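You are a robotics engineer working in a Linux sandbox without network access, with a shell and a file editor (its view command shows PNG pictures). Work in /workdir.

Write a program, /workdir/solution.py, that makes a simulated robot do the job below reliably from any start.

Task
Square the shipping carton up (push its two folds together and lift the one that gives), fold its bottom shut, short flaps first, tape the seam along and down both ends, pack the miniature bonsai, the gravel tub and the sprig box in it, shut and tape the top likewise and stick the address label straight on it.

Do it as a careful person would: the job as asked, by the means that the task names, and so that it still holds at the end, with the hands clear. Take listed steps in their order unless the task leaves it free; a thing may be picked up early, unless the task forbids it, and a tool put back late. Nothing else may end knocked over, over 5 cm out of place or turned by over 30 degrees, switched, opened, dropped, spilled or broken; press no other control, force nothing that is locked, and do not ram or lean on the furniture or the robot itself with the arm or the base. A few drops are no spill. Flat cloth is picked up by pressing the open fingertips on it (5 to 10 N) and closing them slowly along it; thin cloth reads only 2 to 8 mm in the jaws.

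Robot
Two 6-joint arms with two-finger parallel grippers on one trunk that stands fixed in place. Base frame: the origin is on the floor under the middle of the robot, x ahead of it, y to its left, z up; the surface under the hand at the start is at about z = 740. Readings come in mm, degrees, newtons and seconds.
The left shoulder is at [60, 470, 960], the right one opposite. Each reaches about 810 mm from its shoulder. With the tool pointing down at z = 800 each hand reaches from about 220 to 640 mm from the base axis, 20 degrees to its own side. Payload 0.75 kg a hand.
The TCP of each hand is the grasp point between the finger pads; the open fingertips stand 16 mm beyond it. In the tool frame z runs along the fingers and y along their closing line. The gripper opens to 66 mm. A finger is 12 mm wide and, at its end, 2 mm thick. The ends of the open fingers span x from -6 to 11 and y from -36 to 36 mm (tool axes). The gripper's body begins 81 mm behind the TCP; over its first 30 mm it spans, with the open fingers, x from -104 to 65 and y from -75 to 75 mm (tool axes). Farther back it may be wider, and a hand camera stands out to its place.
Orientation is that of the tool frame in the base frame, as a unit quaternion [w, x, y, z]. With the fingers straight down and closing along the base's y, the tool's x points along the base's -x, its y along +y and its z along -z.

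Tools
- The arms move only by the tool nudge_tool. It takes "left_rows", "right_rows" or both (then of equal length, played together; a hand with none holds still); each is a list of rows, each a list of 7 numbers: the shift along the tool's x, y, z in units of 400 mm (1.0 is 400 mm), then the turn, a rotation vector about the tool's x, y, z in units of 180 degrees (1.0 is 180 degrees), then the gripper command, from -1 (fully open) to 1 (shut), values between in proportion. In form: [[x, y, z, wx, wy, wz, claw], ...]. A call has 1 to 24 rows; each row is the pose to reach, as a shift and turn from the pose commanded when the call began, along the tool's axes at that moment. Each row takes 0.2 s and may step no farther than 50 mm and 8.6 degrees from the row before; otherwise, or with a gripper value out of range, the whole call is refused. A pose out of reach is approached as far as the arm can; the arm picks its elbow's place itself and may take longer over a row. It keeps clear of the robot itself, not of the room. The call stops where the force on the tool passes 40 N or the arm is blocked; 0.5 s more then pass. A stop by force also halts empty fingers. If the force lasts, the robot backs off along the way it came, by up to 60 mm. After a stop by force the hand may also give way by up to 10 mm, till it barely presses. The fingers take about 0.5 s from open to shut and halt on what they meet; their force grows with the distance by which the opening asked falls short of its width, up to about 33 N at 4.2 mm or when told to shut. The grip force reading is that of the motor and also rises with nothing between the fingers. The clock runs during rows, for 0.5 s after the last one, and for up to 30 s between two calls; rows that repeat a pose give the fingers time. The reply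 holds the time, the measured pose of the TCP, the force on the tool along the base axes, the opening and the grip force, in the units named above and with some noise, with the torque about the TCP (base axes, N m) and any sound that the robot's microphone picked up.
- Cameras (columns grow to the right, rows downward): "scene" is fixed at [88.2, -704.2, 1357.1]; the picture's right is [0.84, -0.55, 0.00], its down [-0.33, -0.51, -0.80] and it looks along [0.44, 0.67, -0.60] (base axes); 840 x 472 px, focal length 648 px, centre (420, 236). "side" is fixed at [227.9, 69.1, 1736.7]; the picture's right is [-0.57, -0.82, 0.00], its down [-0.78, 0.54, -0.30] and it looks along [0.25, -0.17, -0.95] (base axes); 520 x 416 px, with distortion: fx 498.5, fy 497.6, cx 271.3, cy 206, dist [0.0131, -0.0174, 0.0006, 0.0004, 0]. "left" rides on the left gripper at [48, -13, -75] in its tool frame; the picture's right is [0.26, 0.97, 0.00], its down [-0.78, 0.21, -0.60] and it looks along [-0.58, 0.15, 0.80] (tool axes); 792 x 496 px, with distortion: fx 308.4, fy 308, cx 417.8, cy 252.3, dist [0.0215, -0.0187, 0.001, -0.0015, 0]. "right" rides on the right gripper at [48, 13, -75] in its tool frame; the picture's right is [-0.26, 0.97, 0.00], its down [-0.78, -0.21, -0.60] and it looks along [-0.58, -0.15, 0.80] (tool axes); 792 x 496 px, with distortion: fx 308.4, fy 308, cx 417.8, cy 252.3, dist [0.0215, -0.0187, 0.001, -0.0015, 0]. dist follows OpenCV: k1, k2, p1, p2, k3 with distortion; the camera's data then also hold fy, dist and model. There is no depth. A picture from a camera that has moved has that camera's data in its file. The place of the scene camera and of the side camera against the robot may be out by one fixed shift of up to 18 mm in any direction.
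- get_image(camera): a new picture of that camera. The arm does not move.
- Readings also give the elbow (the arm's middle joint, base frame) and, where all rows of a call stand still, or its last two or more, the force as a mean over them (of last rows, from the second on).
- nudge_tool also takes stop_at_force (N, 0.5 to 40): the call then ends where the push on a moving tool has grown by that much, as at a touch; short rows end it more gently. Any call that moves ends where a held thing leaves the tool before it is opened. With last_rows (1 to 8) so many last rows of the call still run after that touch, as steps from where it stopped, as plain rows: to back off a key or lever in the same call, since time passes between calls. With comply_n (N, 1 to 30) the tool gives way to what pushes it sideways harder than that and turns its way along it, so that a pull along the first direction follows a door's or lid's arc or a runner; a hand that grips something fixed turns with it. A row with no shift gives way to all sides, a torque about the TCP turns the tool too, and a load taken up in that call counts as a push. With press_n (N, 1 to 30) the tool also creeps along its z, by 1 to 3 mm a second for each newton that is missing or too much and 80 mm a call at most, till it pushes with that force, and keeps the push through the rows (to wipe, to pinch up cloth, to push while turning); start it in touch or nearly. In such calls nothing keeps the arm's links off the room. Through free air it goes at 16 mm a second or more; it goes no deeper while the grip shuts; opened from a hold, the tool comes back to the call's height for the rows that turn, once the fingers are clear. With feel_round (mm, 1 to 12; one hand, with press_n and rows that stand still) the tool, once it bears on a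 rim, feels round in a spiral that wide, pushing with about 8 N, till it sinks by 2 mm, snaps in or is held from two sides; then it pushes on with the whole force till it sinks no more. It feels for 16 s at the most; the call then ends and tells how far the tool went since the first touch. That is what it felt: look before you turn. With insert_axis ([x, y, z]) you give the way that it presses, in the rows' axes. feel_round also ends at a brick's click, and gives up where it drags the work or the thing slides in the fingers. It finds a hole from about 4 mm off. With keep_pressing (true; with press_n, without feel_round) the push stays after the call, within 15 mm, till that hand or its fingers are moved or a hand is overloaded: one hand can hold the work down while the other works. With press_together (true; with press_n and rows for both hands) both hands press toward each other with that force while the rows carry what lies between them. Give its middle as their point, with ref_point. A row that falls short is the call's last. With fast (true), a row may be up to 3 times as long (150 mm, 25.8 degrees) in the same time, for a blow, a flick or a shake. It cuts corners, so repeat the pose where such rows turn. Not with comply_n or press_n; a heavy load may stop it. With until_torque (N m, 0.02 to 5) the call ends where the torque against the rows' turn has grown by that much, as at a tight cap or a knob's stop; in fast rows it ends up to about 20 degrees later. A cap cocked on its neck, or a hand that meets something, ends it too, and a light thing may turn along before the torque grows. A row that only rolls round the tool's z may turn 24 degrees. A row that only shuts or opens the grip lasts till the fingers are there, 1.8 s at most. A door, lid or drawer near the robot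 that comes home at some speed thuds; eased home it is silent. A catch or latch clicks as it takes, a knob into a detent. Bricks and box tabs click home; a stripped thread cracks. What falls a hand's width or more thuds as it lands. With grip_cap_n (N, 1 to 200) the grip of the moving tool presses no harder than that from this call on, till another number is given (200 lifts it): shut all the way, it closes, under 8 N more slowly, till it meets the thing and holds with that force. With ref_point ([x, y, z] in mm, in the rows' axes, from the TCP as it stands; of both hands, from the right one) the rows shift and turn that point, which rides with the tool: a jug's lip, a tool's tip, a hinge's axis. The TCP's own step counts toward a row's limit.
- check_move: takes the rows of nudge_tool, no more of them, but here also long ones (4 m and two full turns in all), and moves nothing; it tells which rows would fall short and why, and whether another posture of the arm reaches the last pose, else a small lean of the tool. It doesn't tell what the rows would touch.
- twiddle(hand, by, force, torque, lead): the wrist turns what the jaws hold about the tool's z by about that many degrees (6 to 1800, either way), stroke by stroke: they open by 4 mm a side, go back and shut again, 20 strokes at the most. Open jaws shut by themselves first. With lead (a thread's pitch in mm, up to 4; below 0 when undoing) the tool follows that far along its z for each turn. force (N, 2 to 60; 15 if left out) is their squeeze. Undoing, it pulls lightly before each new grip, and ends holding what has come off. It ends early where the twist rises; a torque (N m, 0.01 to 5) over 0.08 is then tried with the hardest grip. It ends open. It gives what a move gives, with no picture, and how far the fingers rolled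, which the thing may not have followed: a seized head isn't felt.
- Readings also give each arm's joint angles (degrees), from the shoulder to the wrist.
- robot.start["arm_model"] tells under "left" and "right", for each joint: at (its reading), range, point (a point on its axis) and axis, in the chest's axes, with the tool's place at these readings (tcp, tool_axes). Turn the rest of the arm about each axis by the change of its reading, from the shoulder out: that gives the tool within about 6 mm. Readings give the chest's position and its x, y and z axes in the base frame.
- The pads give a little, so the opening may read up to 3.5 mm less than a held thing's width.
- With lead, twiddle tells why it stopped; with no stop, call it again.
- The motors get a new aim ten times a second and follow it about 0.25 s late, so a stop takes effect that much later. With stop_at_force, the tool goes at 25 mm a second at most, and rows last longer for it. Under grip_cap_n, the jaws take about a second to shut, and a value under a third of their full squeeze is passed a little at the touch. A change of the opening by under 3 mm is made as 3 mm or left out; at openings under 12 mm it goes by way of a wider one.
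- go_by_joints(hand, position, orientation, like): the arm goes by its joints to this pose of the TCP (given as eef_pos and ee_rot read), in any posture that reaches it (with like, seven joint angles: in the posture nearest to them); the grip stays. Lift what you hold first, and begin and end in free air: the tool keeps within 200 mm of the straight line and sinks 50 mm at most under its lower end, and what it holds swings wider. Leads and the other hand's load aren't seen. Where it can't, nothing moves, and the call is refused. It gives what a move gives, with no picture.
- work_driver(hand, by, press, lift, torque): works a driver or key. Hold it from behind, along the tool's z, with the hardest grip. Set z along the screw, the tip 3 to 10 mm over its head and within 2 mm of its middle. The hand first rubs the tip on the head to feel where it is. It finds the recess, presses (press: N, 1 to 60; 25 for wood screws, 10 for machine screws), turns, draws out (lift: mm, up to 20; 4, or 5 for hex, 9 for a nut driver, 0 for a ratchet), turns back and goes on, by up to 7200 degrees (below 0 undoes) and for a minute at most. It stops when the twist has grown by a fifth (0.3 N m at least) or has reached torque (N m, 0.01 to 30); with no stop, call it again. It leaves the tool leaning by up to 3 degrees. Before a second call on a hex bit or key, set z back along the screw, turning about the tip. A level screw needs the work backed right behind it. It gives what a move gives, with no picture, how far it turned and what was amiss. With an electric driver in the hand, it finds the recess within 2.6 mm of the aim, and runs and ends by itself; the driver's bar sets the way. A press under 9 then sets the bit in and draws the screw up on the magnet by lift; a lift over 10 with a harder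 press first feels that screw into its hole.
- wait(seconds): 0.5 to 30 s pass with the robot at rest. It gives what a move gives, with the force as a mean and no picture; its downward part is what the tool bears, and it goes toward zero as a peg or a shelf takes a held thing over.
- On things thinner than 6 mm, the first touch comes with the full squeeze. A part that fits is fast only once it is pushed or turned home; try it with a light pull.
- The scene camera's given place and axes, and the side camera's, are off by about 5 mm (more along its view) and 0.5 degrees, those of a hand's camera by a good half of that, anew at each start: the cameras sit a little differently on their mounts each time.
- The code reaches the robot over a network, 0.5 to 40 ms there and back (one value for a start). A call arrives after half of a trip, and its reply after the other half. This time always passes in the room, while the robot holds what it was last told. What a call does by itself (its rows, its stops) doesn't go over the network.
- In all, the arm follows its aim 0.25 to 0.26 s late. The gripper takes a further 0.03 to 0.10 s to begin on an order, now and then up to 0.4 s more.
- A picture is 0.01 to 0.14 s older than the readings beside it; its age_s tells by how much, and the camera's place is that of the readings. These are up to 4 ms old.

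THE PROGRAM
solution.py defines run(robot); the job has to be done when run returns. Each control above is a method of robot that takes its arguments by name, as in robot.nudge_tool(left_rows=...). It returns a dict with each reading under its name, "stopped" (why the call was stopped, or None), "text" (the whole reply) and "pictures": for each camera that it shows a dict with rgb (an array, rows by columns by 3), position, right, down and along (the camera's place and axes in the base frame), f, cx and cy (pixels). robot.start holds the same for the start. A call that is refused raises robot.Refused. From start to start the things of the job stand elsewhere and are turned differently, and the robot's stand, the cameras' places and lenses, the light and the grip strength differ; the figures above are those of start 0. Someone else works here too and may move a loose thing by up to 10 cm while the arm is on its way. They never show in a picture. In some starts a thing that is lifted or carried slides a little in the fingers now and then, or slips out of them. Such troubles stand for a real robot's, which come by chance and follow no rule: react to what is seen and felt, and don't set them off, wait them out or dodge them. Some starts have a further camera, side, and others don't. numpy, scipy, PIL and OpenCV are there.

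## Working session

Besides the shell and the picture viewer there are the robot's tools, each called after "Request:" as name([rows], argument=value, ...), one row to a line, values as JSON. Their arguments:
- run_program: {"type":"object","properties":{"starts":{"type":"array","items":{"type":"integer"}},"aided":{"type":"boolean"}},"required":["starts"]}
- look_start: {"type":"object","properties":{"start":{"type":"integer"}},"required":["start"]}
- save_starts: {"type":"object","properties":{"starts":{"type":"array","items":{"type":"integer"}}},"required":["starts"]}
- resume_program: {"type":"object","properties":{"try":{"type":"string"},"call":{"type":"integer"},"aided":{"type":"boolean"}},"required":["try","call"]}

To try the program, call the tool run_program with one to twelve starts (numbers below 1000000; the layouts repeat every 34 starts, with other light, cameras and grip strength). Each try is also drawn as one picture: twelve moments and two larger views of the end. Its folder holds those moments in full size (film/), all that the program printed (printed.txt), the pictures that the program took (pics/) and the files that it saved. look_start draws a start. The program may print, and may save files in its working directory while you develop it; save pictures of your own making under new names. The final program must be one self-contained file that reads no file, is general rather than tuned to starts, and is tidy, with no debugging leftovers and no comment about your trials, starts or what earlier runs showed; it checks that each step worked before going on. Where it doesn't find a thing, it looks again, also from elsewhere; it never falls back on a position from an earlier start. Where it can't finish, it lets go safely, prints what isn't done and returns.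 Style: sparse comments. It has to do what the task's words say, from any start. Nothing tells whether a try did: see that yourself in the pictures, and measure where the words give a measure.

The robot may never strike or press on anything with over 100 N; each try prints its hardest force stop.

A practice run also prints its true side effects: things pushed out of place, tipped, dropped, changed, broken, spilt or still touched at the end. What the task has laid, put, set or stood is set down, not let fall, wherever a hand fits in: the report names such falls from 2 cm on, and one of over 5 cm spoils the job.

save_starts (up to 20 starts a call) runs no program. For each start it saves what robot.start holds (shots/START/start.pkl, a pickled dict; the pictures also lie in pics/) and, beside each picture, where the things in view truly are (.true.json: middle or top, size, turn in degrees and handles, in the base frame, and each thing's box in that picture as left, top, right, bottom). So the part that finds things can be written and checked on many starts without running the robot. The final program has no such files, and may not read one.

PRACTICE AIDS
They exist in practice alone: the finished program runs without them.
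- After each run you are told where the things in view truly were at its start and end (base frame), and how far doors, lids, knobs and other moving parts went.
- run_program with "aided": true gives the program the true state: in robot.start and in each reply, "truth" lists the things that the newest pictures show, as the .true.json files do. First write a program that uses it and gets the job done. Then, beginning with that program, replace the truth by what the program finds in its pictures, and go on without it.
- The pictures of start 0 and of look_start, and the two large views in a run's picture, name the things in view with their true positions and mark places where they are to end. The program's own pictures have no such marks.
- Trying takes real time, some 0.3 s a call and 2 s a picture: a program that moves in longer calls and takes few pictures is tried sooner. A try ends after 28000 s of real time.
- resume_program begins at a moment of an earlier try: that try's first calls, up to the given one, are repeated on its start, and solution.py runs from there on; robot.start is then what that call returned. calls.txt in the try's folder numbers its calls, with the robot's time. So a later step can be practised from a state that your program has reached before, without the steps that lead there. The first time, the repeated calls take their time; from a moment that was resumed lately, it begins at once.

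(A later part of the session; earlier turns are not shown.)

```bash
cd /workdir && cat src/f_clear.py src/g_flaps.py
```

```text
#: Making room
PACKING={'sprig box':(0,36,20),'gravel tub':(21,58,0),'bonsai':(2,34,0)}
CARRYING={'sprig box':24,'gravel tub':45,'bonsai':28}
GYRATION=100.
WIDTH={'sprig box':50,'gravel tub':52,'bonsai':52}
def grasp_pose(place,style,back=0.):
    turn,lean,height,offset=style; head=place[2]+turn; R=orient(head,90+lean)
    return spot(place,height)+level(head)*offset-R[:,2]*back,R
def grasp_styles(hand,name,place,packing=False):
    """Ways to take an item (turn, lean, height, offset), the most natural first."""
    natural=bearing(spot(place)-shoulder(hand))-place[2]
    turns=sorted((0,180) if name=='sprig box' else range(0,360,20),key=lambda turn:abs(wrap(turn-natural)))
    return [(turn,*rest) for rest in([PACKING[name]] if packing else[(lean,CARRYING[name],0) for lean in(0,-20,20,-35,35,-48,48)]) for turn in turns]
def best_grasp(rig,hand,name,place,packing=False):
    return easiest(rig,hand,lambda style:[grasp_pose(place,style,back) for back in(95,0)],grasp_styles(hand,name,place,packing),66,(name,'table'))
def carrying(place,goal,style,lift):
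    n=int(max(norm((goal-place)[:2])/35,abs(goal[2]-place[2])/7))+2
    return [above(grasp_pose(place+(goal-place)*t,style),lift) for t in np.linspace(0,1,n)]
def take(rig,hand,name,plan):
    """Takes hold of an item. plan gives the style, and whatever goes with it, for the item's place; that is returned."""
    for _ in range(4):
        place=rig.places[name]; planned=plan(place); style=planned[0]
        go(rig,hand,[grasp_pose(place,style,back) for back in(95,0)],66); rig.settle(hand,tolerance=2,tries=1)
        if not locate(rig,rig.look(hand,'scene'),name,place): find(rig,name,(hand,))
        elif norm(rig.places[name]-place)<15: break
    else: raise Trouble(f'the {name} does not stay in one place')
    place=rig.places[name]; DBG('take',name,place,TRUE(name),style); rig.move(hand,*grasp_pose(place,style,60)); rig.move(hand,*grasp_pose(place,style),step=15); rig.settle(hand,tolerance=1.5)
    rig.grip([hand],0,6,grip_cap_n=10); DBG('opening',rig[hand].opening)
    if not -12<rig[hand].opening-WIDTH[name]<8: raise Trouble(f'the {name} was missed')
    del rig.things[name]; rig[hand].held=name; rig[hand].exert(UP)
    return planned
def set_down(rig,hand,pose):
    rig.move(hand,*above(pose,4),step=15); rig[hand].exert(); rig.move(hand,*above(pose,-2)); rig.grip([hand],66,4,grip_cap_n=200); rig[hand].held=None
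def parking(rig,hand,name,place):
    """The style of grasp, the nearest good place out of the way and the height for carrying an item there."""
    others=[thing for other,thing in rig.things.items() if other!=name]; radius=norm(THINGS[name].bounds[0][1][:2]); skip=(name,'table')
    def room(points): return np.min([block_gap(thing,points) for thing in others],0)
    points=rig.ground[(room(rig.ground+UP*9)>(80 if hand=='left' else 55))&(rig.ground[:,1]>=(310 if hand=='left' else 0))]
    points=points[np.argsort(norm(points-spot(place),axis=1)-.7*points[:,1]*(hand=='left'))]
    least=min(5,best_grasp(rig,hand,name,place)[0])
    styles=[style for style in grasp_styles(hand,name,place) if rig.rate(hand,[grasp_pose(place,style,back) for back in(95,0)],66,skip)>=least][:3]
    for lift,point,turn in product((20,105),points,(0,30,-30,60,-60)):
        if lift<50 and room(np.linspace(spot(place,lift),point+UP*lift,20))[2:].min()<radius: continue
        swing=bearing(point-shoulder(hand))-bearing(spot(place)-shoulder(hand)); goal=np.array([*point[:2],place[2]+swing+turn])
        for style in styles:
            path=carrying(place,goal,style,lift)
            if rig.rate(hand,path[::3]+[grasp_pose(goal,style,back) for back in(0,70)],66,skip)>=least-2 and best_grasp(rig,'left',name,goal,hand=='left')[0]>=7: return style,goal,lift
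    raise Trouble(f'there is no place for the {name}')
def make_room(rig):
    """Moves the items to the left, away from where the carton is worked on."""
    for _ in range(8):
        names=[name for name in ITEMS if rig.places[name][1]<295 or best_grasp(rig,'left',name,rig.places[name],True)[0]<3]
        if not names: return
        name=max(names,key=lambda name:rig.places[name][1]); hand='left' if best_grasp(rig,'left',name,rig.places[name])[0]>1 else 'right'
        style,goal,lift=take(rig,hand,name,lambda place:parking(rig,hand,name,place))
        path=carrying(rig.places[name],goal,style,lift); rig.move(hand,*path[0],step=20); rig.play({hand:path}); set_down(rig,hand,grasp_pose(goal,style))
        note(rig,name,goal); rig.move(hand,*grasp_pose(goal,style,70),step=25); DBG('parked',name,goal,lift)
    raise Trouble('the items are still in the way')
def shoved(carton,side,length,turn,t=1.):
    """The flat carton part way through a push along one of its axes."""
    head=carton.head+turn*t; x,y,_=carton.at(75,0,0)+level(carton.head+side+turn*t/2)*length*t-level(head)*75
    return carton.but(x=x,y=y,head=head)
def shoving(carton,side,length,turn,style):
    """Open fingertips push an edge, as far off its middle as the turn calls for."""
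    def pose(t,back=0.):
        now=shoved(carton,side,length,turn,t); head=now.head+side; depth=(136 if side%180 else 188)+back
        return by_tip(now.at(75,0,4.5)-level(head)*depth-level(head+90)*GYRATION**2*np.radians(turn)/length,orient(head,*style))
    return [above(pose(0,14),55),pose(0,14),*(pose(t) for t in np.linspace(0,1,int(length/12)+3)),pose(1,14),above(pose(1,14),55)]
def shove_plans(carton,goal):
    """Sequences of one or two pushes (side, length, turn) that bring the flat carton nearer to its goal, best first."""
    way=goal.at(75,0,0)-carton.at(75,0,0); wanted=goal.head-carton.head; plans=[]
    def left_over(state): return norm(goal.at(75,0,0)-state.at(75,0,0))+3*abs(goal.head-state.head)
    for side,corner,share in product((0,90,180,270),(90,-90),(1,.5,0)):
        sides,turns=(side,side+corner),(wanted*share,wanted*(1-share)); state=carton; plan=[]
        lengths=np.linalg.solve(np.array([level(carton.head+sides[k]+(turns[0]+wanted*k)/2)[:2] for k in(0,1)]).T,way[:2])
        for push,length,turn in zip(sides,lengths,turns):
            plan=plan+[(push,max(length,8,GYRATION**2*np.radians(abs(turn))/(135 if push%180 else 85)),turn)]; state=shoved(state,*plan[-1])
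            if left_over(state)<left_over(carton)-6: plans.append((left_over(state)+8*len(plan),plan))
    return [plan for _,plan in sorted(plans)]
def shover(rig,carton,push):
    """The move for a push, if a hand can make it and the carton meets nothing on its way."""
    if min(footing(rig,shoved(carton,*push,t)) for t in(.3,.6,1))<min(0,footing(rig,carton)): return None
    moves=(Move(hand,lambda carton,style:shoving(carton,*push,style)[::2],list(product((80,65,95,50,110),(0,180))),66) for hand in HANDS[::-1])
    return next((move for move in moves if move.best(rig,carton)[0]>=2),None)
def shove(rig,goal):
    """Pushes the flat carton nearer to its goal. Tells whether there was a way."""
    for push,*later in shove_plans(rig.carton,goal):
        move=shover(rig,rig.carton,push); hand=move and move.hand
        if not move or later and not shover(rig,shoved(rig.carton,*push),later[0]): continue
        carton,style=approach(rig,move); path=shoving(carton,*push,style); DBG('shove',hand,push,style,shoved(carton,*push))
        rig.move(hand,*path[1],step=25); rig.settle(hand,tolerance=2); rig.play({hand:path[2:-2]}); rig.settle(hand,tolerance=2,tries=2)
        rig.play({hand:path[-2:]}); expect(rig,shoved(carton,*push)); track(rig,(hand,))
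        return True
    return False

#: Folding the flaps
def ledge_pose(carton,hand,roll,angle,up=0.):
    """Level fingers on the top edge of the short flap on the hand's side."""
    R=orient(carton.head+90+90*SIDE[hand],angle/5,roll*SIDE[hand]); upward=unit(UP-R[:,2]*R[2,2])
    return by_tip(carton.flap(hand,angle,carton.FLAP)+R[:,2]*21+upward*11.2+UP*up,R)
def poke_pose(carton,hand,roll,angle,off=5.):
    """Shut fingertips on the face of the short flap on the hand's side."""
    out=carton.wall(hand)[1]; lean=np.interp(angle,[15,100,135,165],[36,26,15,5]); R=frame(-UP*cos(lean)-out*sin(lean),out)@rz(roll*SIDE[hand]-90)
    return by_tip(carton.flap(hand,angle,np.interp(angle,[50,100,150],[60,45,40]),off,-30*(hand=='right')),R)
def crease_pose(carton,name,roll,angle,back=0.):
    """The left hand pinching the end of a long flap."""
    upward=UP*cos(angle)-carton.wall(name)[1]*sin(angle); R=frame(carton.d*cos(15)-upward*sin(15),cross(upward,carton.d))@rz(roll)
    return carton.flap(name,angle,57,0,-84)-R[:,2]*back,R
def ledge_move(hand): return Move(hand,lambda carton,roll:[ledge_pose(carton,hand,roll,*at) for at in((0,40),(0,0),(60,0))],(90,-90))
def poke_move(hand):
    def path(carton,roll):
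        first=max(15,getattr(carton,hand)-11)
        return [above(poke_pose(carton,hand,roll,first,20),45),*(poke_pose(carton,hand,roll,a) for a in np.linspace(first,150,3))]
    return Move(hand,path,(-60,-90,-120,120,90,60))
def crease_move(name,goal=None):
    def path(carton,roll):
        first=getattr(carton,name); last=carton.toward(goal or carton,1)
        return [crease_pose(carton,name,roll,first,65),*(crease_pose(carton.toward(last,t),name,roll,first) for t in(0,.33,.66)),*(crease_pose(last,name,roll,*at) for at in((first,0),(35,0),(70,0),(40,65)))]
    return Move('left',path,(0,180),40)
def carry_move(start): return Move('left',lambda carton,roll:crease_move('front',carton).path(start,roll),(0,180),40)
FLAP_MOVES=[*map(ledge_move,HANDS),*map(poke_move,HANDS),crease_move('back'),crease_move('front')]
def pinch(rig,hands):
    rig.grip(hands,0); DBG('pinch',[rig[hand].opening for hand in hands])
    for hand in hands: rig[hand].held='carton'
    if min(rig[hand].opening for hand in hands)<1: raise Trouble('a flap was missed')
def start_short_flaps(rig):
    """Presses the upright short flaps down by their top edges, which does not skew the carton."""
    for _ in range(3):
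        hands=[hand for hand in HANDS if getattr(rig.carton,hand)<17]
        if not hands: return
        carton,*rolls=approach(rig,*map(ledge_move,HANDS))
        def at(angle,up): return {hand:ledge_pose(carton,hand,roll,angle,up) for hand,roll in zip(HANDS,rolls)}
        rig.move_both(at(0,6)); rig.settle(*HANDS)
        for angle in(0,8,16,26,40,60): rig.move_both(at(angle,-5 if angle else -2),4)
        DBG_LOOK('edge'); rig.play({hand:[at(*step)[hand] for step in((50,4),(40,4),(30,4),(20,4),(10,40))] for hand in HANDS})
        expect(rig,carton.but(left=26,right=26)); track(rig,left=15,right=15)
    raise Trouble('the short flaps did not bend')
def fold_short_flaps(rig):
    """Overbends the short flaps. The right hand then keeps its flap down, as the contents do not let that one go far."""
    start_short_flaps(rig); hands=HANDS; most={'left':150,'right':110 if rig.carton.closed_below else 150}
    for attempt in range(3):
        carton,*rolls=approach(rig,*map(poke_move,hands)); rolls=dict(zip(hands,rolls)); first={hand:max(15,getattr(carton,hand)-11) for hand in hands}
        def arc(hand,start,end): return [poke_pose(carton,hand,rolls[hand],a) for a in np.linspace(start,end,8)]
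        rig.move_both({hand:poke_pose(carton,hand,rolls[hand],first[hand],20) for hand in hands}); rig.settle(*hands)
        for start,end in((15,60),(60,100),(100,150)):
            for hand in hands: rig[hand].exert(carton.wall(hand)[1]*2*(end>100)-UP*2*(end>60))
            rig.play({hand:arc(hand,*np.clip([start,end],first[hand],most[hand])) for hand in hands})
        DBG_LOOK('over'); rig.wait(15+7*attempt); rig['left'].exert(); rig['right'].exert(-UP*2); rig['right'].held='carton'
        rig.play({hand:arc(hand,most[hand]-5,70 if hand=='left' else 94) for hand in hands}); rig.withdraw(left=UP*110-carton.d*20)
        expect(rig,carton.but(left=86,right=94)); hands=('left',)
        if track(rig,hands,left=15).left>82: return
    if rig.carton.left<76: raise Trouble('the left short flap does not stay down')
def crease(rig,name,goal=None):
    """Bends a long flap inward until it stays half shut; first it may carry the carton by that flap."""
    for attempt in range(3):
        carton,roll=approach(rig,crease_move(name,goal)); first=getattr(carton,name); left=rig['left']
        def arc(start,end): return {'left':[crease_pose(carton,name,roll,a) for a in np.linspace(start,end,7)[1:]]}
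        rig.move('left',*crease_pose(carton,name,roll,first,50)); rig.settle('left'); rig.move('left',*crease_pose(carton,name,roll,first),step=15); rig.settle('left'); pinch(rig,['left'])
        if goal:
            rig.play({'left':[crease_pose(carton.toward(goal,t),name,roll,first) for t in np.linspace(0,1,int(apart(carton,goal)/18)+2)[1:]]})
            carton=carton.toward(goal,1); expect(rig,carton); rig.settle('left'); goal=None
        angles=np.linspace(first,70+4*attempt,4)
        for start,end in zip(angles,angles[1:]): left.exert(-UP*8,cross(carton.wall(name)[1],UP)*(.6-.46*sin(end))); rig.play(arc(start,end))
        DBG_LOOK('creased'); rig.wait(15); left.exert(); rig.play(arc(end,40)); rig.grip(['left'],24); left.held=None
        rig.move('left',*crease_pose(carton,name,roll,40,65),step=15); expect(rig,carton.but(**{name:39}))
        if getattr(track(rig,('left',),**{name:15}),name)>31: return
    raise Trouble(f'the {name} flap does not stay bent')
def hold_pose(carton,height):
    """The left hand's fingers lying along the seam, their undersides on the edges of the long flaps."""
    R=orient(carton.head,15)
    return carton.at(-100,0,55.7+height)+R[:,2]*48-R[:,0]*25,R
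def press_pose(carton,u,v,turn,down,up=0.):
    R=orient(carton.head+turn,down)
    return by_tip(carton.at(u,v,carton.TOP+1+up)-R[:,0]*6,R)
ASIDE=(-78,60,-56,48)
HOLD_MOVE=Move('left',lambda carton,_:[*(hold_pose(carton,height) for height in(100,50,0)),press_pose(carton,-55,0,0,45),press_pose(carton,*ASIDE)],gap=66)
def hold_shut(rig):
    """Gathers both long flaps under the left hand's fingers and keeps them down."""
    carton,_=approach(rig,HOLD_MOVE); left=rig['left']; force=0.
    rig.move('left',*hold_pose(carton,75)); rig.settle('left'); rig.move('left',*hold_pose(carton,53),step=8); left.held='carton'
    for _ in range(18):
        p,R=left.pose; height=(p-R[:,2]*48+R[:,0]*25-carton.mid)[2]-55.7; force=np.clip(force+left.miss[2]/left.give(UP),0,22); DBG('hold',height,force,MISS('left'))
        if height<5 or height<11 and force>9: break
        left.exert(-UP*force); gap=max(20,2*(69-np.sqrt(carton.FLAP**2-min(height,70)**2)))
        if gap<left.gap-3: rig.play({'left':[(*left.aim,width) for width in(*np.arange(left.gap,gap,-10)[1:],gap,gap)]})
        if height<43 and left.gap: rig.grip(['left'],0,2)
        rig.play({'left':[hold_pose(carton,height-t*(7 if left.gap else 12)) for t in(.5,1)]})
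    else: raise Trouble('the long flaps did not go down')
    left.exert(-UP*np.clip(force,6,10))
    for down,gap in((19,24),(45,30)): rig.move('left',*press_pose(carton,-55,0,0,down),gap)
    expect(rig,carton.but(left=90,right=90,front=90,back=90)); track(rig,('right',),front=2,back=2)
```

```bash
cd /workdir && cat src/h_square.py src/i_tape.py
```

```text
#: Squaring the carton up
def low_tip(R): return R[:,2]*TIP-np.sign(R[2,1])*R[:,1]*35
def pry_pose(carton,hand,style,inward=0.,up=0.):
    """The lower fingertip before the ledge of the lower flap (left) or before the fold that gives (right)."""
    turn,roll=style
    if hand=='right': R=orient(carton.head+163+turn,31,roll); return carton.at(274-inward,-112,up)-low_tip(R),R
    R=orient(carton.head+45+turn,33,roll)
    return carton.at(0,inward-142,up)-low_tip(R)-R[:,0]*6*np.sign(R[:,0]@carton.v),R
def backstop_pose(carton,style,back=0.):
    """The shut left hand at the fold that stays on the table."""
    turn,roll=style
    return by_tip(carton.at(-110-back,-turn,1.5),orient(carton.head+turn,41,roll))
def fold_pose(carton,shear,back=0.):
    """The open right hand behind the fold that gives."""
    return carton.at(121+150*cos(shear)+back,0,max(22.3,3.5+150*sin(shear))),orient(carton.head+180,80+24*ramp(shear,45,75),180)
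def shear_pose(carton,hand,style,back=0.,askew=0.):
    """A hand pinching a long flap of the standing carton near the end on its side."""
    turn,roll=style
    if hand=='right': p,R=carton.flap('front',0,62,0,72),orient(carton.head+180,55+turn,roll)
    else: p,R=carton.flap('back',0,64,0,-62),frame(orient(carton.head,53+turn)[:,2]-carton.v*askew,carton.v)@rz(roll)
    return p-R[:,2]*back,R
def raising(carton,goal,style,t,back=0.):
    """The left hand's pose while it stands the lying carton up at the goal."""
    upright=carton.but(lying=False).toward(goal.but(shear=carton.shear),t); p,R=shear_pose(upright,'left',style,back,.22*(1-t)); M=spin(upright.d*90*(1-t))
    lying=carton.at(75*cos(carton.shear),0,carton.BOARD+75*sin(carton.shear)); mid=lying+(goal.mid-lying)*t
    mid[2]=TABLE+132*sin(90*t)+(lying[2]-TABLE)*cos(90*t)+min(30*t,8)
    return mid+M@(p-upright.mid),M@R
PINCHES=list(product((0,-12,12),(0,180)))
PRY_MOVES=[Move('left',lambda carton,style:[pry_pose(carton,'left',style,*at) for at in((0,60),(0,0),(20,0))],list(product((0,-8),(90,-90))),66),
 Move('right',lambda carton,style:[pry_pose(carton,'right',style,*at) for at in((0,60),(0,0),(45,58))],list(product((0,15,30),(90,-90))),66)]
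PUSH_MOVES=[Move('left',lambda carton,style:[above(backstop_pose(carton,style,12),70),backstop_pose(carton,style,12),backstop_pose(carton,style)],list(product((0,15,25),(90,-90)))),
 Move('right',lambda carton,_:[above(fold_pose(carton,5,16),70),*(fold_pose(carton,shear) for shear in(5,50,98))],gap=66)]
def raise_move(goal): return Move('left',lambda carton,style:[raising(carton.but(shear=max(carton.shear,45)),goal,style,*at) for at in((0,55),(0,0),(.33,0),(.66,0),(1,0))],PINCHES,46)
def shear_move(hand): return Move(hand,lambda carton,style:[shear_pose(carton,hand,style,65),*(shear_pose(carton.but(shear=shear),hand,style) for shear in(carton.shear,148))],PINCHES,44)
def bench(rig,like,moves): return station(rig,moves,like,range(360,451,15),range(-30,91,15),range(-100,-69,5))
def shear_bench(rig): return bench(rig,Carton(385,15,-85,48),[Sweep(*({'shear':shear} for shear in(70,95,120,140))),*map(shear_move,HANDS),*(Move(m.hand,lambda carton,style,m=m:m.path(carton.but(shear=90),style),m.styles,m.gap) for m in FLAP_MOVES)])
def bring_flat(rig):
    """Pushes the flat carton to where both hands can open it."""
    moves=[*PRY_MOVES,*PUSH_MOVES,raise_move(shear_bench(rig))]; goal=None
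    for _ in range(8):
        if goal is None or apart(goal,rig.carton)<22: goal=station(rig,moves,rig.carton,range(420,511,15),range(-200,-19,15),range(-105,-69,5))
        if goal is rig.carton or not shove(rig,goal): return
def pry(rig,entry):
    """Pins the lower layer and lifts the free fold, so that the walls keep enough of an angle to be pushed open."""
    carton,*styles=approach(rig,*PRY_MOVES); floor={hand:0. for hand in HANDS}
    def at(hand,inward,up): return pry_pose(carton,hand,styles[hand=='right'],inward,up+floor[hand])
    rig.move_both({h:at(h,0,12) for h in HANDS},25); rig.settle(*HANDS); rig.move_both({h:at(h,0,-7) for h in HANDS},5)
    floor={h:(rig[h].pose[0]+low_tip(rig[h].pose[1]))[2]-TABLE for h in HANDS}; DBG('floor',floor,MISS())
    rig.move('left',*at('left',0,entry),step=5); rig.settle('left',tolerance=.7); rig.move('left',*at('left',19,entry),step=4); DBG('in',MISS('left'))
    rig.move('left',*at('left',20,-2),step=3); DBG('pin',MISS('left')); rig.move('right',*at('right',0,-2)); rig.move('right',*at('right',24,-2),step=4); DBG('under',MISS('right'))
    rig.play({'right':[at('right',24+.8*min(a,12)+142*(1-cos(a)),138*sin(a)) for a in np.arange(1.5,24.1,1.5)]}); DBG_LOOK('lifted'); rig.wait(12)
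    rig.move('right',*at('right',38,25),step=6); rig.move('left',*at('left',20,7),step=5); rig.move('left',*at('left',-5,10),step=9)
    rig.move('right',*at('right',2,17),step=8); rig.move_both({h:at(h,0,60) for h in HANDS})
    expect(rig,carton.but(shear=4)); track(rig,('right',),shear=5)
def push_folds(rig):
    """Pushes the two folds together and follows the one that rises."""
    carton,style,_=approach(rig,*PUSH_MOVES); left,right=rig['left'],rig['right']
    rig.move_both({'left':backstop_pose(carton,style,12),'right':fold_pose(carton,5,16)},30); rig.settle(*HANDS,tolerance=1.5)
    rig.move_both({'left':backstop_pose(carton,style),'right':fold_pose(carton,5)},6); shear=5
    for goal,force in((7,3.5),(10,6),(15,7.5),(25,7.5),(45,5.5),(70,4),(98,4)):
        right.exert(-carton.d*force); left.exert(carton.d*min(force,6))
        rig.play({'left':[left.aim],'right':[fold_pose(carton,a) for a in np.linspace(shear,goal,(goal-shear)//3+3)[1:]]}); shear=goal; DBG_LOOK(goal)
        if norm(right.miss)>35: break
    else: rig.wait(5)
    left.exert(); right.exert()
    rig.play({'left':[left.aim],'right':[fold_pose(carton,a,(shear-a)*.3) for a in np.arange(shear,min(39,shear-6),-5)]})
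    rig.withdraw(left=UP*120-carton.d*20,right=UP*90+carton.d*40)
    expect(rig,carton.but(shear=shear/2)); track(rig,shear=20)
def open_tube(rig):
    for attempt in range(5):
        if rig.carton.shear<25:
            bring_flat(rig)
            if rig.carton.shear<3.8 or attempt: pry(rig,(6,5,7,6,4.5)[attempt])
        if rig.carton.shear>3.5: push_folds(rig)
        if rig.carton.shear>36: return
    raise Trouble('the carton did not open')
def stand_up(rig):
    """Stands the tube on its top flaps."""
    goal=shear_bench(rig); rest(rig,'right'); carton,style=approach(rig,raise_move(goal))
    rig.move('left',*raising(carton,goal,style,0,42)); rig.settle('left'); rig.move('left',*raising(carton,goal,style,0),step=15); pinch(rig,['left'])
    rig.play({'left':[raising(carton,goal,style,t) for t in np.linspace(0,1,16)[1:]]}); rig.shift('left',-UP*8,step=4); rig.grip(['left'],44)
    expect(rig,goal.but(shear=carton.shear)); rig.move('left',*shear_pose(rig.carton,'left',style,65),step=20); rig['left'].held=None; track(rig,shear=6)
def square(rig):
    """Shears the tube past square, as far as its creases need to come back to a right angle."""
    beyond=50.; goal=shear_bench(rig)
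    for _ in range(5):
        if abs(rig.carton.shear-90)<3.5: return
        carton,*styles=approach(rig,*map(shear_move,HANDS),shear=5); way=np.sign(90-carton.shear)
        def poses(state,back=0.): return {h:shear_pose(state,h,style,back) for h,style in zip(HANDS,styles)}
        def sweep(start,end): rig.play({h:[poses(start.toward(end,t))[h] for t in np.linspace(0,1,int(abs(end.shear-start.shear)/5)+2)[1:]] for h in HANDS})
        rig.move_both(poses(carton,40)); rig.settle(*HANDS); rig.move_both(poses(carton),15); pinch(rig,HANDS); far,upright=goal.but(shear=90+way*beyond),goal.but(shear=90)
        sweep(carton,far); DBG_LOOK('sheared'); rig.wait(3); sweep(far,upright); rig.settle(*HANDS,tolerance=2,tries=2); rig.grip(HANDS,44); rig.move_both(poses(upright,65),20)
        for hand in HANDS: rig[hand].held=None
        expect(rig,upright); short=way*(90-track(rig,shear=10).shear); beyond=min(beyond+1.5*short,66) if short>0 else 42
    if abs(rig.carton.shear-90)>6: raise Trouble('the carton is not square')

#: Taping
ROLLER=np.array([144,-50,0.])
GUN_GRIP=np.array([-42,-17,2,46,0,0.])
GUN_BALLS=np.array([(-130,-17,0,20),(-90,-17,0,20),(41,10,0,62),(100,-20,0,35),(140,-40,0,32)],float)
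GUN_FLEX=4.9
ON_TOP=Carton.TOP+12
ON_END=125.5
def tool_on_gun(grip):
    """The tool's pose in the gun's axes, from the grip's position, pitch, roll and yaw."""
    return grip[:3],rz(grip[5])@rx(grip[4])@orient(0,grip[3],180)
def gun_at(pose,grip): (p,R),(q,Q)=pose,tool_on_gun(grip); return p-R@Q.T@q,R@Q.T
def gun_pose(carton,grip,u,z,swing,v=0.):
    """The tool's pose with the roller at a point and the gun swung about the roller's axis."""
    ahead,side=carton.d*cos(swing)-UP*sin(swing),carton.d*sin(swing)+UP*cos(swing); G=np.stack([ahead,side,cross(ahead,side)],1); p,R=tool_on_gun(grip)
    return carton.at(u,v,z)+G@(p-ROLLER),G@R
STROKE_MOVE=Move('right',lambda carton,_:[gun_pose(carton,GUN_GRIP,*key) for key in((150,92,130),(142,12,141),(103,ON_TOP,124),(-10,ON_TOP,90),(-104,ON_TOP,54),(-130,ON_TOP,34),(-126,10,32))],skip=('tape gun',))
def gun_grasp(place,style,up=0.):
    p,R=tool_on_gun(np.array([-42,-17,2,*style,0]))
    return spot(place,29+up)+rz(place[2])@p,rz(place[2])@R
def gun_style(rig,place):
    styles=sorted(product(range(50,86,5),(0,-6,6,-12,12)),key=lambda style:style[0]+1.5*abs(style[1]))
    return easiest(rig,'right',lambda style:[gun_grasp(place,style,up) for up in(150,60,0)],styles,50,('tape gun','table'),2)[1]
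def take_gun(rig):
    right=rig['right']
    for _ in range(4):
        place=rig.places['tape gun']; style=gun_style(rig,place)
        go(rig,'right',[gun_grasp(place,style,up) for up in(80,0,150)],50); rig.settle('right',tolerance=2,tries=1)
        if not locate(rig,rig.look('right','scene'),'tape gun',place): find(rig,'tape gun',('right',))
        elif norm(rig.places['tape gun']-place)<15: break
    else: raise Trouble('the tape gun does not stay in one place')
    place=rig.places['tape gun']; DBG('gun',place,style,TRUE('tape gun')); rig.move('right',*gun_grasp(place,style,35)); rig.settle('right'); rig.move('right',*gun_grasp(place,style),step=12); rig.settle('right'); rig.grip(['right'],0,5)
    DBG('opening',right.opening)
    if not 10<right.opening<30: raise Trouble('the tape gun was missed')
    right.held='tape gun'; rig.gun=GUN_GRIP; del rig.things['tape gun']; p,R=tool_on_gun(rig.gun); right.load=(np.c_[(GUN_BALLS[:,:3]-p)@R,GUN_BALLS[:,3]],)
    right.exert(UP*3); rig.move('right',*gun_grasp(place,style,150),step=15)
def put_gun(rig):
    right=rig['right']; place=rig.places['tape gun']; style=gun_style(rig,place)
    rig.travel('right',gun_grasp(place,style,150),None,[gun_grasp(place,style)]); right.exert(UP*3); rig.move('right',*gun_grasp(place,style,30),step=15); rig.settle('right')
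    right.exert(); rig.move('right',*gun_grasp(place,style,-2),step=8); rig.grip(['right'],46); right.held=None; right.load=(); note(rig,'tape gun',place)
    rig.move('right',*gun_grasp(place,style,80)); DBG_LOOK('gun back',place,of='tape gun',cam='right')
class Stroke:
    """Leads the gun's roller through keys: u, z, the gun's swing, and the push along u and z."""
    def __init__(self,rig,key): self.rig,self.key=rig,key; self.trim=self.torque=self.seen_under=np.zeros(3); rig.heard=''
    @property
    def rips(self): return self.rig.heard.count('rip')
    @property
    def flex(self): return spin((self.torque-self.seen_under)*GUN_FLEX)
    @property
    def roller(self):
        carton=self.rig.carton; p,R=self.rig['right'].pose; centre,axes=gun_at((p,self.flex.T@R),self.rig.gun)
        return (centre+axes@ROLLER-carton.mid)@rz(carton.head)
    def look(self):
        """Sees how the gun sits in the fingers, which give under the push."""
        rig=self.rig; pose=rig['right'].pose; parts=[(kind,prism-UP*29) for kind,prism in THINGS['tape gun'].parts]
        view,=rig.look('right'); view.balls=view.balls[:0]
        grip,share,_=fit([view],lambda grip:placed(parts,*gun_at(pose,grip)),rig.gun*[1,1,1,1,0,1],(3,2,2,8,.3,4),(60,40,20,10,5,4),4.)
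        if rig['right'].opening<10 or share<.35: raise Trouble('the tape gun does not sit in the hand')
        rig.gun,self.seen_under=grip,self.torque; DBG(self.key,'rol',self.roller,'grip',grip,share*100,'trim',self.trim,'rips',self.rips,'snap'*('snap' in rig.heard))
    def through(self,*keys,step=7.):
        rig=self.rig; carton,right=rig.carton,rig['right']; keys=np.array([self.key,*keys],float); self.key=keys[-1]; steps=np.abs(np.diff(keys,axis=0))
        rows=np.r_[0,np.cumsum(np.max([norm(steps[:,:2],axis=1)/step,steps[:,2]/4,norm(steps[:,3:],axis=1)/4.1],0)+1e-6)]; marks=np.linspace(0,rows[-1],int(rows[-1])+2)[1:]
        for u,z,swing,along,upward in zip(*(np.interp(marks,rows,column) for column in keys.T)):
            p,R=gun_pose(carton,rig.gun,u,z,swing); force=carton.d*along+UP*upward; self.torque=cross(carton.at(u,0,z)-p,force)/1000; free=[along==0,True,upward==0]
            right.exert(force+UP*3,self.torque); rig.play({'right':[(p+rz(carton.head)@(self.trim*free),self.flex@R)]})
            self.trim=np.clip(self.trim+.4*([u,0,z]-self.roller),-8,8)*free
            if norm(right.miss)>26: raise Trouble('the tape gun is stuck')
    def land(self,way,target,outward,normal):
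        """The strip must go on right behind an edge, so the roller is set down there with care. Tells whether it did."""
        before=self.rips; swing=way[-1][2]; outward,normal=np.array(outward),np.array(normal)
        for inward in(0,6):
            point=target-outward*inward; self.through(*way,(*(point+normal*9),swing,0,0)); self.look(); self.through((*(point+normal*3),swing,0,0))
            for out,push in((0,2),(0,4),(0,6),(0,8),(3,8),(6,8),(9,8)):
                self.through((*(point+outward*out),swing,*-normal*push)); self.look()
                if (self.roller[::2]-point)@normal<-9: break
                if self.rips>before: return True
        return False
def tape_first_end(stroke):
    stroke.look(); stroke.through((ON_END,12,141,0,0),(ON_END,12,141,-8,0)); stroke.look(); stroke.through((ON_END,44,131,-8,0),step=5); stroke.look()
    stroke.through((128,54,129,0,0)); return stroke.rips>=2
def tape_seam(rig,stroke):
    """Half way along, the left hand makes room and only steadies the carton."""
    before=stroke.rips; carton,left=rig.carton,rig['left']
    if not stroke.land([(133,ON_TOP+10,124,0,0)],(99,ON_TOP),(1,0),(0,1)): return False
    stroke.through((88,ON_TOP,121,0,-8),step=4); stroke.look(); stroke.through((-10,ON_TOP,91,0,-8),step=5)
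    if stroke.rips<before+5: return False
    left.exert(); rig.shift('left',UP*14,step=8); rig.move('left',*press_pose(carton,*ASIDE,15),step=20); rig.move('left',*press_pose(carton,*ASIDE,2)); rig.settle('left')
    left.exert(-UP*10); rig.move('left',*press_pose(carton,*ASIDE))
    for u,swing in((-70,67),(-91,58),(-100,55)): stroke.look(); stroke.through((u,ON_TOP,swing,0,-8),step=5)
    stroke.through((-103,ON_TOP+3,38,0,0)); return stroke.rips>=before+11
def tape_last_end(rig,stroke):
    """Tipping the gun at the bottom brings its blade to the tape."""
    before=stroke.rips; left=rig['left']; left.exert(-UP*10-rig.carton.d*3); rig.play({'left':[left.aim]})
    if not stroke.land([(-134,ON_TOP+5,33,0,0)],(-ON_END,44),(0,1),(-1,0)): return False
    stroke.through((-ON_END,32,32,8,0),step=4); stroke.look(); stroke.through((-ON_END,12,32,8,0),step=5); stroke.look(); laid=stroke.rips>=before+2 and 'snap' not in rig.heard
    stroke.through((-ON_END,12,56,7,0)); stroke.look(); stroke.through((-142,20,55,0,0),step=30); return laid
def lay_tape(rig,taped):
    """One strip: up the right end, along the seam and down the left end. Tells whether all of it was laid."""
    carton,left,right=rig.carton,rig['left'],rig['right']; stroke=Stroke(rig,(142,12,141,0,0))
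    rig.travel('right',gun_pose(carton,rig.gun,150,95,130),None,STROKE_MOVE.path(carton,())); right.exert(UP*3); stroke.look()
    rig.move('right',*gun_pose(carton,rig.gun,142,12,141),step=20); rig.settle('right',most=3)
    laid=tape_first_end(stroke) and tape_seam(rig,stroke) and tape_last_end(rig,stroke)
    u,_,swing=stroke.key[:3]; right.exert(UP*3); rig.move('right',*gun_pose(carton,rig.gun,u+8*np.sign(u),ON_TOP+50,max(swing,60)))
    rig.move('right',*gun_pose(carton,rig.gun,150,ON_TOP+110,110)); rig.withdraw(left=UP*70-left.aim[1][:,2]*30); left.held=None
    if stroke.rips<6 and not taped: expect(rig,carton.but(front=53,back=53))
    track(rig,('left',),front=10,back=10); DBG('laid',laid)
    return laid
```

```bash
cd /workdir && cat src/j_turn.py src/k_pack.py src/l_label.py src/y_run.py dev/hook.py
```

```text
#: Turning the carton over
DIAGONAL=34.7
def cage_pose(hand,centre,head,angle,roll):
    """An open hand round one upright edge of the carton, which is turned by an angle about its level diagonal."""
    toward=-level(head)*SIDE[hand]; M=spin(-level(head)*angle); R=M@orient(bearing(toward),22*cos(angle),roll)
    return by_tip(centre-toward*111.8-M@cross(UP,toward)*9.9-R[:,0]*6*np.clip(R[:,0]@toward*5,-1,1),R)
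def turning(carton,goal,hand,roll):
    start,end=carton.at(0,0,-11),goal.at(0,0,11); first,last=carton.head-DIAGONAL,goal.head+DIAGONAL
    path=[cage_pose(hand,start+UP*z,first,0,roll) for z in(0,15,30,50)]
    for t in np.linspace(0,1,31)[1:]: path.append(cage_pose(hand,spot(start+(end-start)*t,171+30*sin(180*t)-25*t*t),first+(last-first)*t,180*t,roll))
    return path+[cage_pose(hand,end+UP*z,last,180,roll) for z in(55,35,20,10,4,0)]
def drawn_back(pose,hand,head,back): return pose[0]+level(head)*SIDE[hand]*back,pose[1]
def turn_move(hand,start=None,goal=None):
    """A hand's part in the turn, for the carton as its start or else as its goal."""
    def path(carton,roll):
        first,last=start or carton,goal or carton; poses=turning(first,last,hand,roll)
        return [drawn_back(poses[0],hand,first.head-DIAGONAL,45),*poses[::3],above(drawn_back(poses[-1],hand,last.head+DIAGONAL,55),25)]
    return Move(hand,path,(180,0),56)
UPRIGHT=Carton(385,5,-95,closed_below=True)
def turn_over(rig):
    """Holds the carton by two opposite upright edges and turns it onto its taped bottom."""
    goal=station(rig,[*(turn_move(hand,start=rig.carton) for hand in HANDS),*map(splay_move,HANDS)],UPRIGHT,range(355,446,15),range(-85,51,15),range(-110,-79,5))
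    carton,*rolls=approach(rig,*(turn_move(hand,goal=goal) for hand in HANDS)); paths={hand:turning(carton,goal,hand,roll) for hand,roll in zip(HANDS,rolls)}
    rig.move_both({h:drawn_back(paths[h][0],h,carton.head-DIAGONAL,5) for h in HANDS},15); rig.settle(*HANDS)
    for start,end in((0,1),(1,4),(4,14),(14,24),(24,34),(34,40)):
        across=unit(paths['right'][end-1][0]-paths['left'][end-1][0])
        for hand in HANDS: rig[hand].exert(UP*.6-across*SIDE[hand]*6); rig[hand].held='carton'
        rig.play({h:paths[h][start:end]*(1 if start else 3) for h in HANDS}); DBG_LOOK(end)
    for hand in HANDS: rig[hand].exert(); rig[hand].held=None
    rig.move_both({h:above(drawn_back(paths[h][-1],h,goal.head+DIAGONAL,55),25) for h in HANDS},12); expect(rig,goal); track(rig)

#: Packing
SLOTS={'sprig box':(-62,0,7.5),'gravel tub':(79,180,7.5),'bonsai':(12,180,3.5)}
SPLAYED={'left':'back','right':'front'}
def splay_pose(carton,hand,style,angle,back=0.):
    """A hand pinching the top edge of a long flap."""
    lean,roll=style; upward=UP*cos(angle)-carton.wall(SPLAYED[hand])[1]*sin(angle); along=-SIDE[hand]*carton.d
    return carton.flap(SPLAYED[hand],angle,66+back,0,np.interp(lean,[35,55],[20,45])*SIDE[hand]),frame(along*sin(lean)-upward*cos(lean),cross(upward,along))@rz(roll)
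def splay_move(hand,goal=None):
    def path(carton,style):
        first=getattr(carton,SPLAYED[hand]); last=carton.toward(goal or carton,1)
        return [splay_pose(carton,hand,style,first,35),splay_pose(carton,hand,style,first),*(splay_pose(last,hand,style,angle) for angle in(first,-22,-45))]
    return Move(hand,path,list(product((55,45,35),(0,180))),44)
def in_carton(carton,name,place,style,u):
    """An item's place in the carton, with the heading that spares the wrist a long turn."""
    head=place[2]+bearing(carton.mid-shoulder('left'))-bearing(spot(place)-shoulder('left'))
    return np.array([*carton.at(u,0,0)[:2],head+wrap(carton.head+SLOTS[name][1]-style[0]-head)])
def lowering(carton,name,place,style,shift=0.):
    """From over the rim to the carton's floor, passing clear of the end walls."""
    u,_,floor=SLOTS[name]; u+=shift; clear=np.clip(u,-52,68)
    return [above(grasp_pose(in_carton(carton,name,place,style,u),style),z) for u,z in((min(clear,20),200),(clear,130),(clear,floor+14),(u,floor+4),(u,floor))]
def packing(carton,name,place,style):
    over=in_carton(carton,name,place,style,np.clip(SLOTS[name][0],-52,20))
    return [*(above(grasp_pose(place,style),z) for z in(0,100)),*carrying(place,over,style,200)]
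def pack_move(rig,name,place):
    def path(carton,style): return [grasp_pose(place,style,95),*packing(carton,name,place,style)[::2],*lowering(carton,name,place,style)[:3]]
    return Move('left',path,grasp_styles('left',name,place,True),66,(name,))
def packing_place(rig):
    splayed=Carton(375,25,-80,closed_below=True).but(front=-20,back=-20)
    return station(rig,[*(pack_move(rig,name,rig.places[name]) for name in ITEMS if name in rig.things),*map(splay_move,HANDS),*FLAP_MOVES],splayed,range(345,436,15),range(-20,101,15),range(-100,-64,5))
def splay(rig):
    """Carries the carton to where it is packed and bends its long flaps outward, to let the gripper in."""
    goal=packing_place(rig); carton,*styles=approach(rig,*(splay_move(hand,goal) for hand in HANDS)); goal=carton.toward(goal.but(shear=carton.shear),1)
    def poses(state,t=0.,back=0.): return {h:splay_pose(state,h,style,getattr(carton,SPLAYED[h])*(1-t)-45*t,back) for h,style in zip(HANDS,styles)}
    def follow(steps): rig.play({h:[step[h] for step in steps] for h in HANDS})
    rig.move_both(poses(carton,0,30)); rig.settle(*HANDS); rig.move_both(poses(carton),15); rig.settle(*HANDS); pinch(rig,HANDS)
    follow([poses(carton.toward(goal,t)) for t in np.linspace(0,1,int(apart(carton,goal)/12)+2)[1:]])
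    for hand in HANDS: out=goal.wall(SPLAYED[hand])[1]; rig[hand].exert(out*3-UP*2,cross(UP,out)*.35)
    follow([poses(goal,t) for t in np.linspace(0,1,10)[1:]]); rig.wait(5); DBG_LOOK('splayed')
    for hand in HANDS: rig[hand].exert(); rig[hand].held=None
    follow([poses(goal,t) for t in np.linspace(1,.45,6)[1:]]); rig.grip(HANDS,24,3); rig.move_both(poses(goal,.45,50),15); expect(rig,goal.but(front=-20,back=-20))
    rest(rig,'right'); track(rig,front=10,back=10)
def packed(rig,name):
    """Where along the carton an item is seen to stand, if it does."""
    carton=rig.carton; u,_,floor=SLOTS[name]; views=[view.past(carton) for view in rig.look('left')]
    x,share,doubt=fit(views,lambda x:placed(THINGS[name].parts,spot(carton.at(x[0],x[1],0),floor),rz(carton.head+x[2])),(u,0,0),(10,10,8),(24,12,6,4),5.); DBG(x,share*100,doubt)
    return x[0] if share>.4 else None
def pack(rig,name):
    left=rig['left']; style,=take(rig,'left',name,lambda place:pack_move(rig,name,place).best(rig,rig.carton)[1:]); place=rig.places[name]
    path=packing(rig.carton,name,place,style); rig.move('left',*path[2],step=20); rig.play({'left':path[3:]}); rig.settle('left',tolerance=2,tries=2)
    carton=track(rig,('right',)); path=lowering(carton,name,place,style); rig.move('left',*path[0]); rig.move('left',*path[1],step=20); rig.settle('left'); DBG_LOOK('in',of=name,cam='left')
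    rig.move('left',*path[2],step=10); rig.settle('left'); DBG_LOOK('low',of=name,cam='left'); set_down(rig,'left',path[4]); DBG(MISS('left'))
    rig.move('left',*path[2]); rig.move('left',*path[1],step=25); rig.move('left',*path[0],step=25); DBG_LOOK('out',inside=name,cam='left')
    DBG(packed(rig,name))
def pack_all(rig):
    for name in ITEMS:
        if name in rig.things: pack(rig,name)

#: Labelling
LABEL_V=-22.
def peel_pose(place,roll,back=0.,up=0.):
    """The left hand at the label's free end, one finger under it."""
    return by_tip(spot(place,75+up)-level(place[2]+90)*(44+back),orient(place[2]+90,20,roll))
def peeling(place,roll): return [peel_pose(place,roll,*at) for at in((60,0),(0,0),(10,8),(25,25),(45,45),(70,70),(100,110))]
def lay_pose(carton,roll,height,back=0.):
    """The left hand on the arc that lays the hanging label down, far end first."""
    return by_tip(carton.at(55-np.sqrt(101**2-min(height,54)**2)-back,LABEL_V,carton.TOP+height),orient(carton.head,20,roll))
def dab_pose(carton,roll,u,up=0.): return by_tip(carton.at(u,LABEL_V,carton.TOP+2+up),orient(carton.head+180,72,roll))
LABEL_MOVES=[Move('left',lambda carton,roll:[lay_pose(carton,roll,*at) for at in((110,0),(6,0),(9,60))],(-90,)),
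 Move('right',lambda carton,roll:[dab_pose(carton,roll,*at) for at in((100,75),(48,0),(-48,0))],(0,180),30)]
def peel_label(rig):
    for _ in range(4):
        place=rig.places['label']; go(rig,'left',peeling(place,-90),36); rig.settle('left',tolerance=2,tries=1)
        if not locate(rig,rig.look('left','scene'),'label',place): find(rig,'label')
        elif norm(rig.places['label']-place)<15: break
    else: raise Trouble('the label does not stay in one place')
    place=rig.places['label']; DBG(place,TRUE('label')); rig.move('left',*peel_pose(place,-90,28),step=12); rig.settle('left'); rig.move('left',*peel_pose(place,-90),step=8); rig.settle('left'); rig.grip(['left'],0)
    left=rig['left']; left.held='label'; DBG_LOOK('grip',of='label',cam='left')
    for pose in peeling(place,-90)[2:]: rig.move('left',*pose,step=5)
    left.load=(np.array([(0,0,50,45),(0,20,90,45)],float),); DBG_LOOK('peeled',of='label',cam='left'); rig.look('scene')
def stick_label(rig):
    left,right=rig['left'],rig['right']; carton,roll,other=approach(rig,*LABEL_MOVES); left.load=(); DBG_LOOK('over',inside='label',cam='right')
    rig.move('left',*lay_pose(carton,roll,68)); rig.settle('left')
    for height in(50,35,20,6): rig.move('left',*lay_pose(carton,roll,height),step=4); rig.settle('left',tries=1); DBG_LOOK(height,inside='label',cam='right')
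    def dab(u):
        right.exert(); rig.move('right',*dab_pose(carton,other,u,12)); rig.settle('right',tolerance=2,tries=1); right.exert(-UP*5); rig.move('right',*dab_pose(carton,other,u),step=5)
    def lift(): right.exert(); rig.shift('right',UP*14)
    dab(46); lift(); dab(5); rig.move('left',*lay_pose(carton,roll,9),12); rig.grip(['left'],12); rig.move('left',*lay_pose(carton,roll,9,60),step=5); left.held=None
    rig.move('left',*lay_pose(carton,roll,80,110)); lift(); dab(-25); lift(); dab(-48); rig.withdraw(right=UP*90); DBG_LOOK('done',inside='label',cam='right')

#: The job
def taping_place(rig):
    later=LABEL_MOVES if rig.carton.closed_below else[turn_move(hand,goal=UPRIGHT) for hand in HANDS]
    return station(rig,[carry_move(rig.carton),HOLD_MOVE,STROKE_MOVE,*later],rig.carton.but(x=375,y=-165,head=-50,shear=90),range(345,466,15),range(-210,-104,15),range(-65,-34,5))
def fold_long_flaps(rig):
    crease(rig,'back'); rig['right'].held=None; rig.withdraw(right=UP*60+rig.carton.d*25); rest(rig,'right')
    expect(rig,rig.carton.but(right=85)); track(rig,right=15,back=10); crease(rig,'front',taping_place(rig).but(shear=rig.carton.shear))
def tape(rig):
    """Holds the long flaps down and tapes the seam. A strip that did not take is covered with another."""
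    for _ in range(3):
        taped=rig.carton.front>70; hold_shut(rig)
        if not rig['right'].held: take_gun(rig)
        if lay_tape(rig,taped): return
    raise Trouble('the tape did not take')
def finish(rig):
    for hand in HANDS: rest(rig,hand)
CLOSING=(('short',fold_short_flaps),('long',fold_long_flaps),('tape',tape),('gun back',put_gun))
STEPS=(('find the things',survey),('make room',make_room),('push the carton into reach',bring_flat),('open the carton',open_tube),('stand it up',stand_up),('square it',square),
 *CLOSING,('turn',turn_over),('splay',splay),('pack',pack_all),*CLOSING,('peel',peel_label),('stick',stick_label),('finish',finish))
def run(robot):
    rig=Rig(robot)
    for number,(name,step) in enumerate(STEPS):
        if DBG_SKIP(rig,number): continue
        try: step(rig)
        except Trouble as trouble:
            DBG_TRACE()
            print('Trouble:',trouble); return

# ---- dev hooks ----
import sys,pickle,io,base64,traceback
class Log:
    def __init__(s,robot): s.r=robot; s.start=dict(robot.start,pictures={h:dict(position=[0,0,0],right=[1,0,0],down=[0,1,0],along=[0,0,1]) for h in HANDS}) if STATE else robot.start; s.Refused=robot.Refused; s.log=[('start',{},robot.start)]; s.truth={}; s.take(robot.start)
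    def take(s,r):
        if 'truth' in r: s.now={t['name'].replace('shipping carton ','').replace('shipping ',''):t for t in r['truth']}; s.truth.update(s.now)
    def __getattr__(s,n):
        def f(**kw):
            r=getattr(s.r,n)(**kw); s.take(r); s.log.append((n,kw,dict(r,pictures={c:dict(p,rgb=cv2.imencode('.jpg',p['rgb'],[1,96])[1]) for c,p in r.get('pictures',{}).items()}))); return r
        return f
    now={}
class Pk(pickle.Pickler):
    def persistent_id(s,o):
        if isinstance(o,type) and o.__module__==Rig.__module__: return o.__name__
        if isinstance(o,Log): return 'ROBOT'
class Un(pickle.Unpickler):
    def persistent_load(s,n): return globals()[n]
SNAP={}; ROBOT=None; RIG=None
def ncall(): return OFFSET+len(ROBOT.log)-1
def fmt(x):
    if isinstance(x,Carton): return '<%.0f,%.0f,%.1f s%.1f%s %s>'%(x.x,x.y,x.head,x.shear,'L'*x.lying+'B'*x.closed_below,fmt(np.array([x.left,x.right,x.front,x.back])))
    if isinstance(x,dict): return ' '.join(f'{k}={fmt(v)}' for k,v in x.items())
    if isinstance(x,(np.ndarray,list,tuple)): return ','.join(fmt(v) for v in x)
    if isinstance(x,(float,np.floating)): return ('%.1f'%x).replace('-0.0','0').replace('.0','') if abs(x)<20 else '%.0f'%x
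    return str(x)
def DBG(*a): print(ncall(),*map(fmt,a))
def DBG_TRACE(): print(*[l.strip().split(', ')[-1][3:]+':'+l.split('line ')[1].split(',')[0] for l in traceback.format_exc().split('\n') if l.strip().startswith('File')][1:])
def TRUE(name='carton'):
    T=ROBOT.now
    if name!='carton':
        t=next((t for n,t in T.items() if name in n and 'feeder' not in n),None); return '|T '+(fmt(t['centre'])+' y%.0f t%s'%(t['yaw'],t.get('tilt')) if t else '-')
    c=T.get('carton'); k=T.get('back wall'); o='|T '
    if c: o+=fmt((np.array(c['centre'][:2])+k['centre'][:2])/2 if k and c['centre'][2]>760 else c['centre'][:2])+' y%.0f t%s '%(c['yaw'],c['tilt'])
    return o+' '.join(''.join(w[0] if w!='back' else 'k' for w in n.split()[:2])+'%.0f'%T[n]['now'] for n in sorted(T) if 'now' in T[n] and abs(T[n]['now'])>=1 and n not in('back wall','right wall') and('wall' in n or 'flap' in n) and not(n.split()[1]=='bottom' and 'left top flap' in T and RIG.carton and RIG.carton.closed_below))
def MISS(*hands): return ' '.join(h[0]+':'+fmt(RIG[h].miss) for h in hands or HANDS)
def DBG_SKIP(rig,number):
    global RIG; RIG=rig
    if number<FIRST: return True
    if number==FIRST and STATE:
        vars(rig).update(vars(Un(io.BytesIO(base64.b64decode(STATE))).load()))
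    f=io.BytesIO(); Pk(f).dump(rig); SNAP[number]=(ncall(),f.getvalue())
    if number>LAST: raise SystemExit
    print(f'== {number} {STEPS[number][0]} #{ncall()}')
real_run=run
def run(robot):
    global ROBOT
    old=sys.stdout; sys.stdout=open('out.txt','w'); ROBOT=Log(robot)
    try:
        real_run(ROBOT); f=io.BytesIO(); Pk(f).dump(RIG); SNAP.setdefault(len(STEPS),(ncall(),f.getvalue()))
    except SystemExit: pass
    except Exception: print(traceback.format_exc(limit=-3))
    finally:
        n,kw,r=ROBOT.log[0]; ROBOT.log[0]=(n,kw,dict(r,pictures={c:dict(p,rgb=cv2.imencode('.jpg',p['rgb'],[1,96])[1]) for c,p in r.get('pictures',{}).items()}))
        pickle.dump(ROBOT.log,open('log.pkl','wb')); pickle.dump(SNAP,open('state.pkl','wb')); print('end',ncall(),ROBOT.log[-1][2].get('t')); sys.stdout.close(); sys.stdout=old
def DBG_LOOK(*a,cam='scene',of=None,inside=None): ROBOT.get_image(camera=cam); DBG(*a,MISS(),INSIDE(inside) if inside else TRUE(of or 'carton'))
def INSIDE(name):
    T=ROBOT.truth; t=next((t for n,t in T.items() if name in n and 'feeder' not in n),None); c,k=T['carton'],T['back wall']; mid=(np.array(c['centre'])+k['centre'])/2; d=RIG.carton.head+wrap(c['yaw']-RIG.carton.head,180)
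    return '|uvz '+fmt((np.array(t['centre'])-mid)@rz(d))+' y%.0f t%s'%(wrap(t['yaw']-d,90),t.get('tilt'))+('' if any(name in n for n in ROBOT.now) else ' OLD')
```

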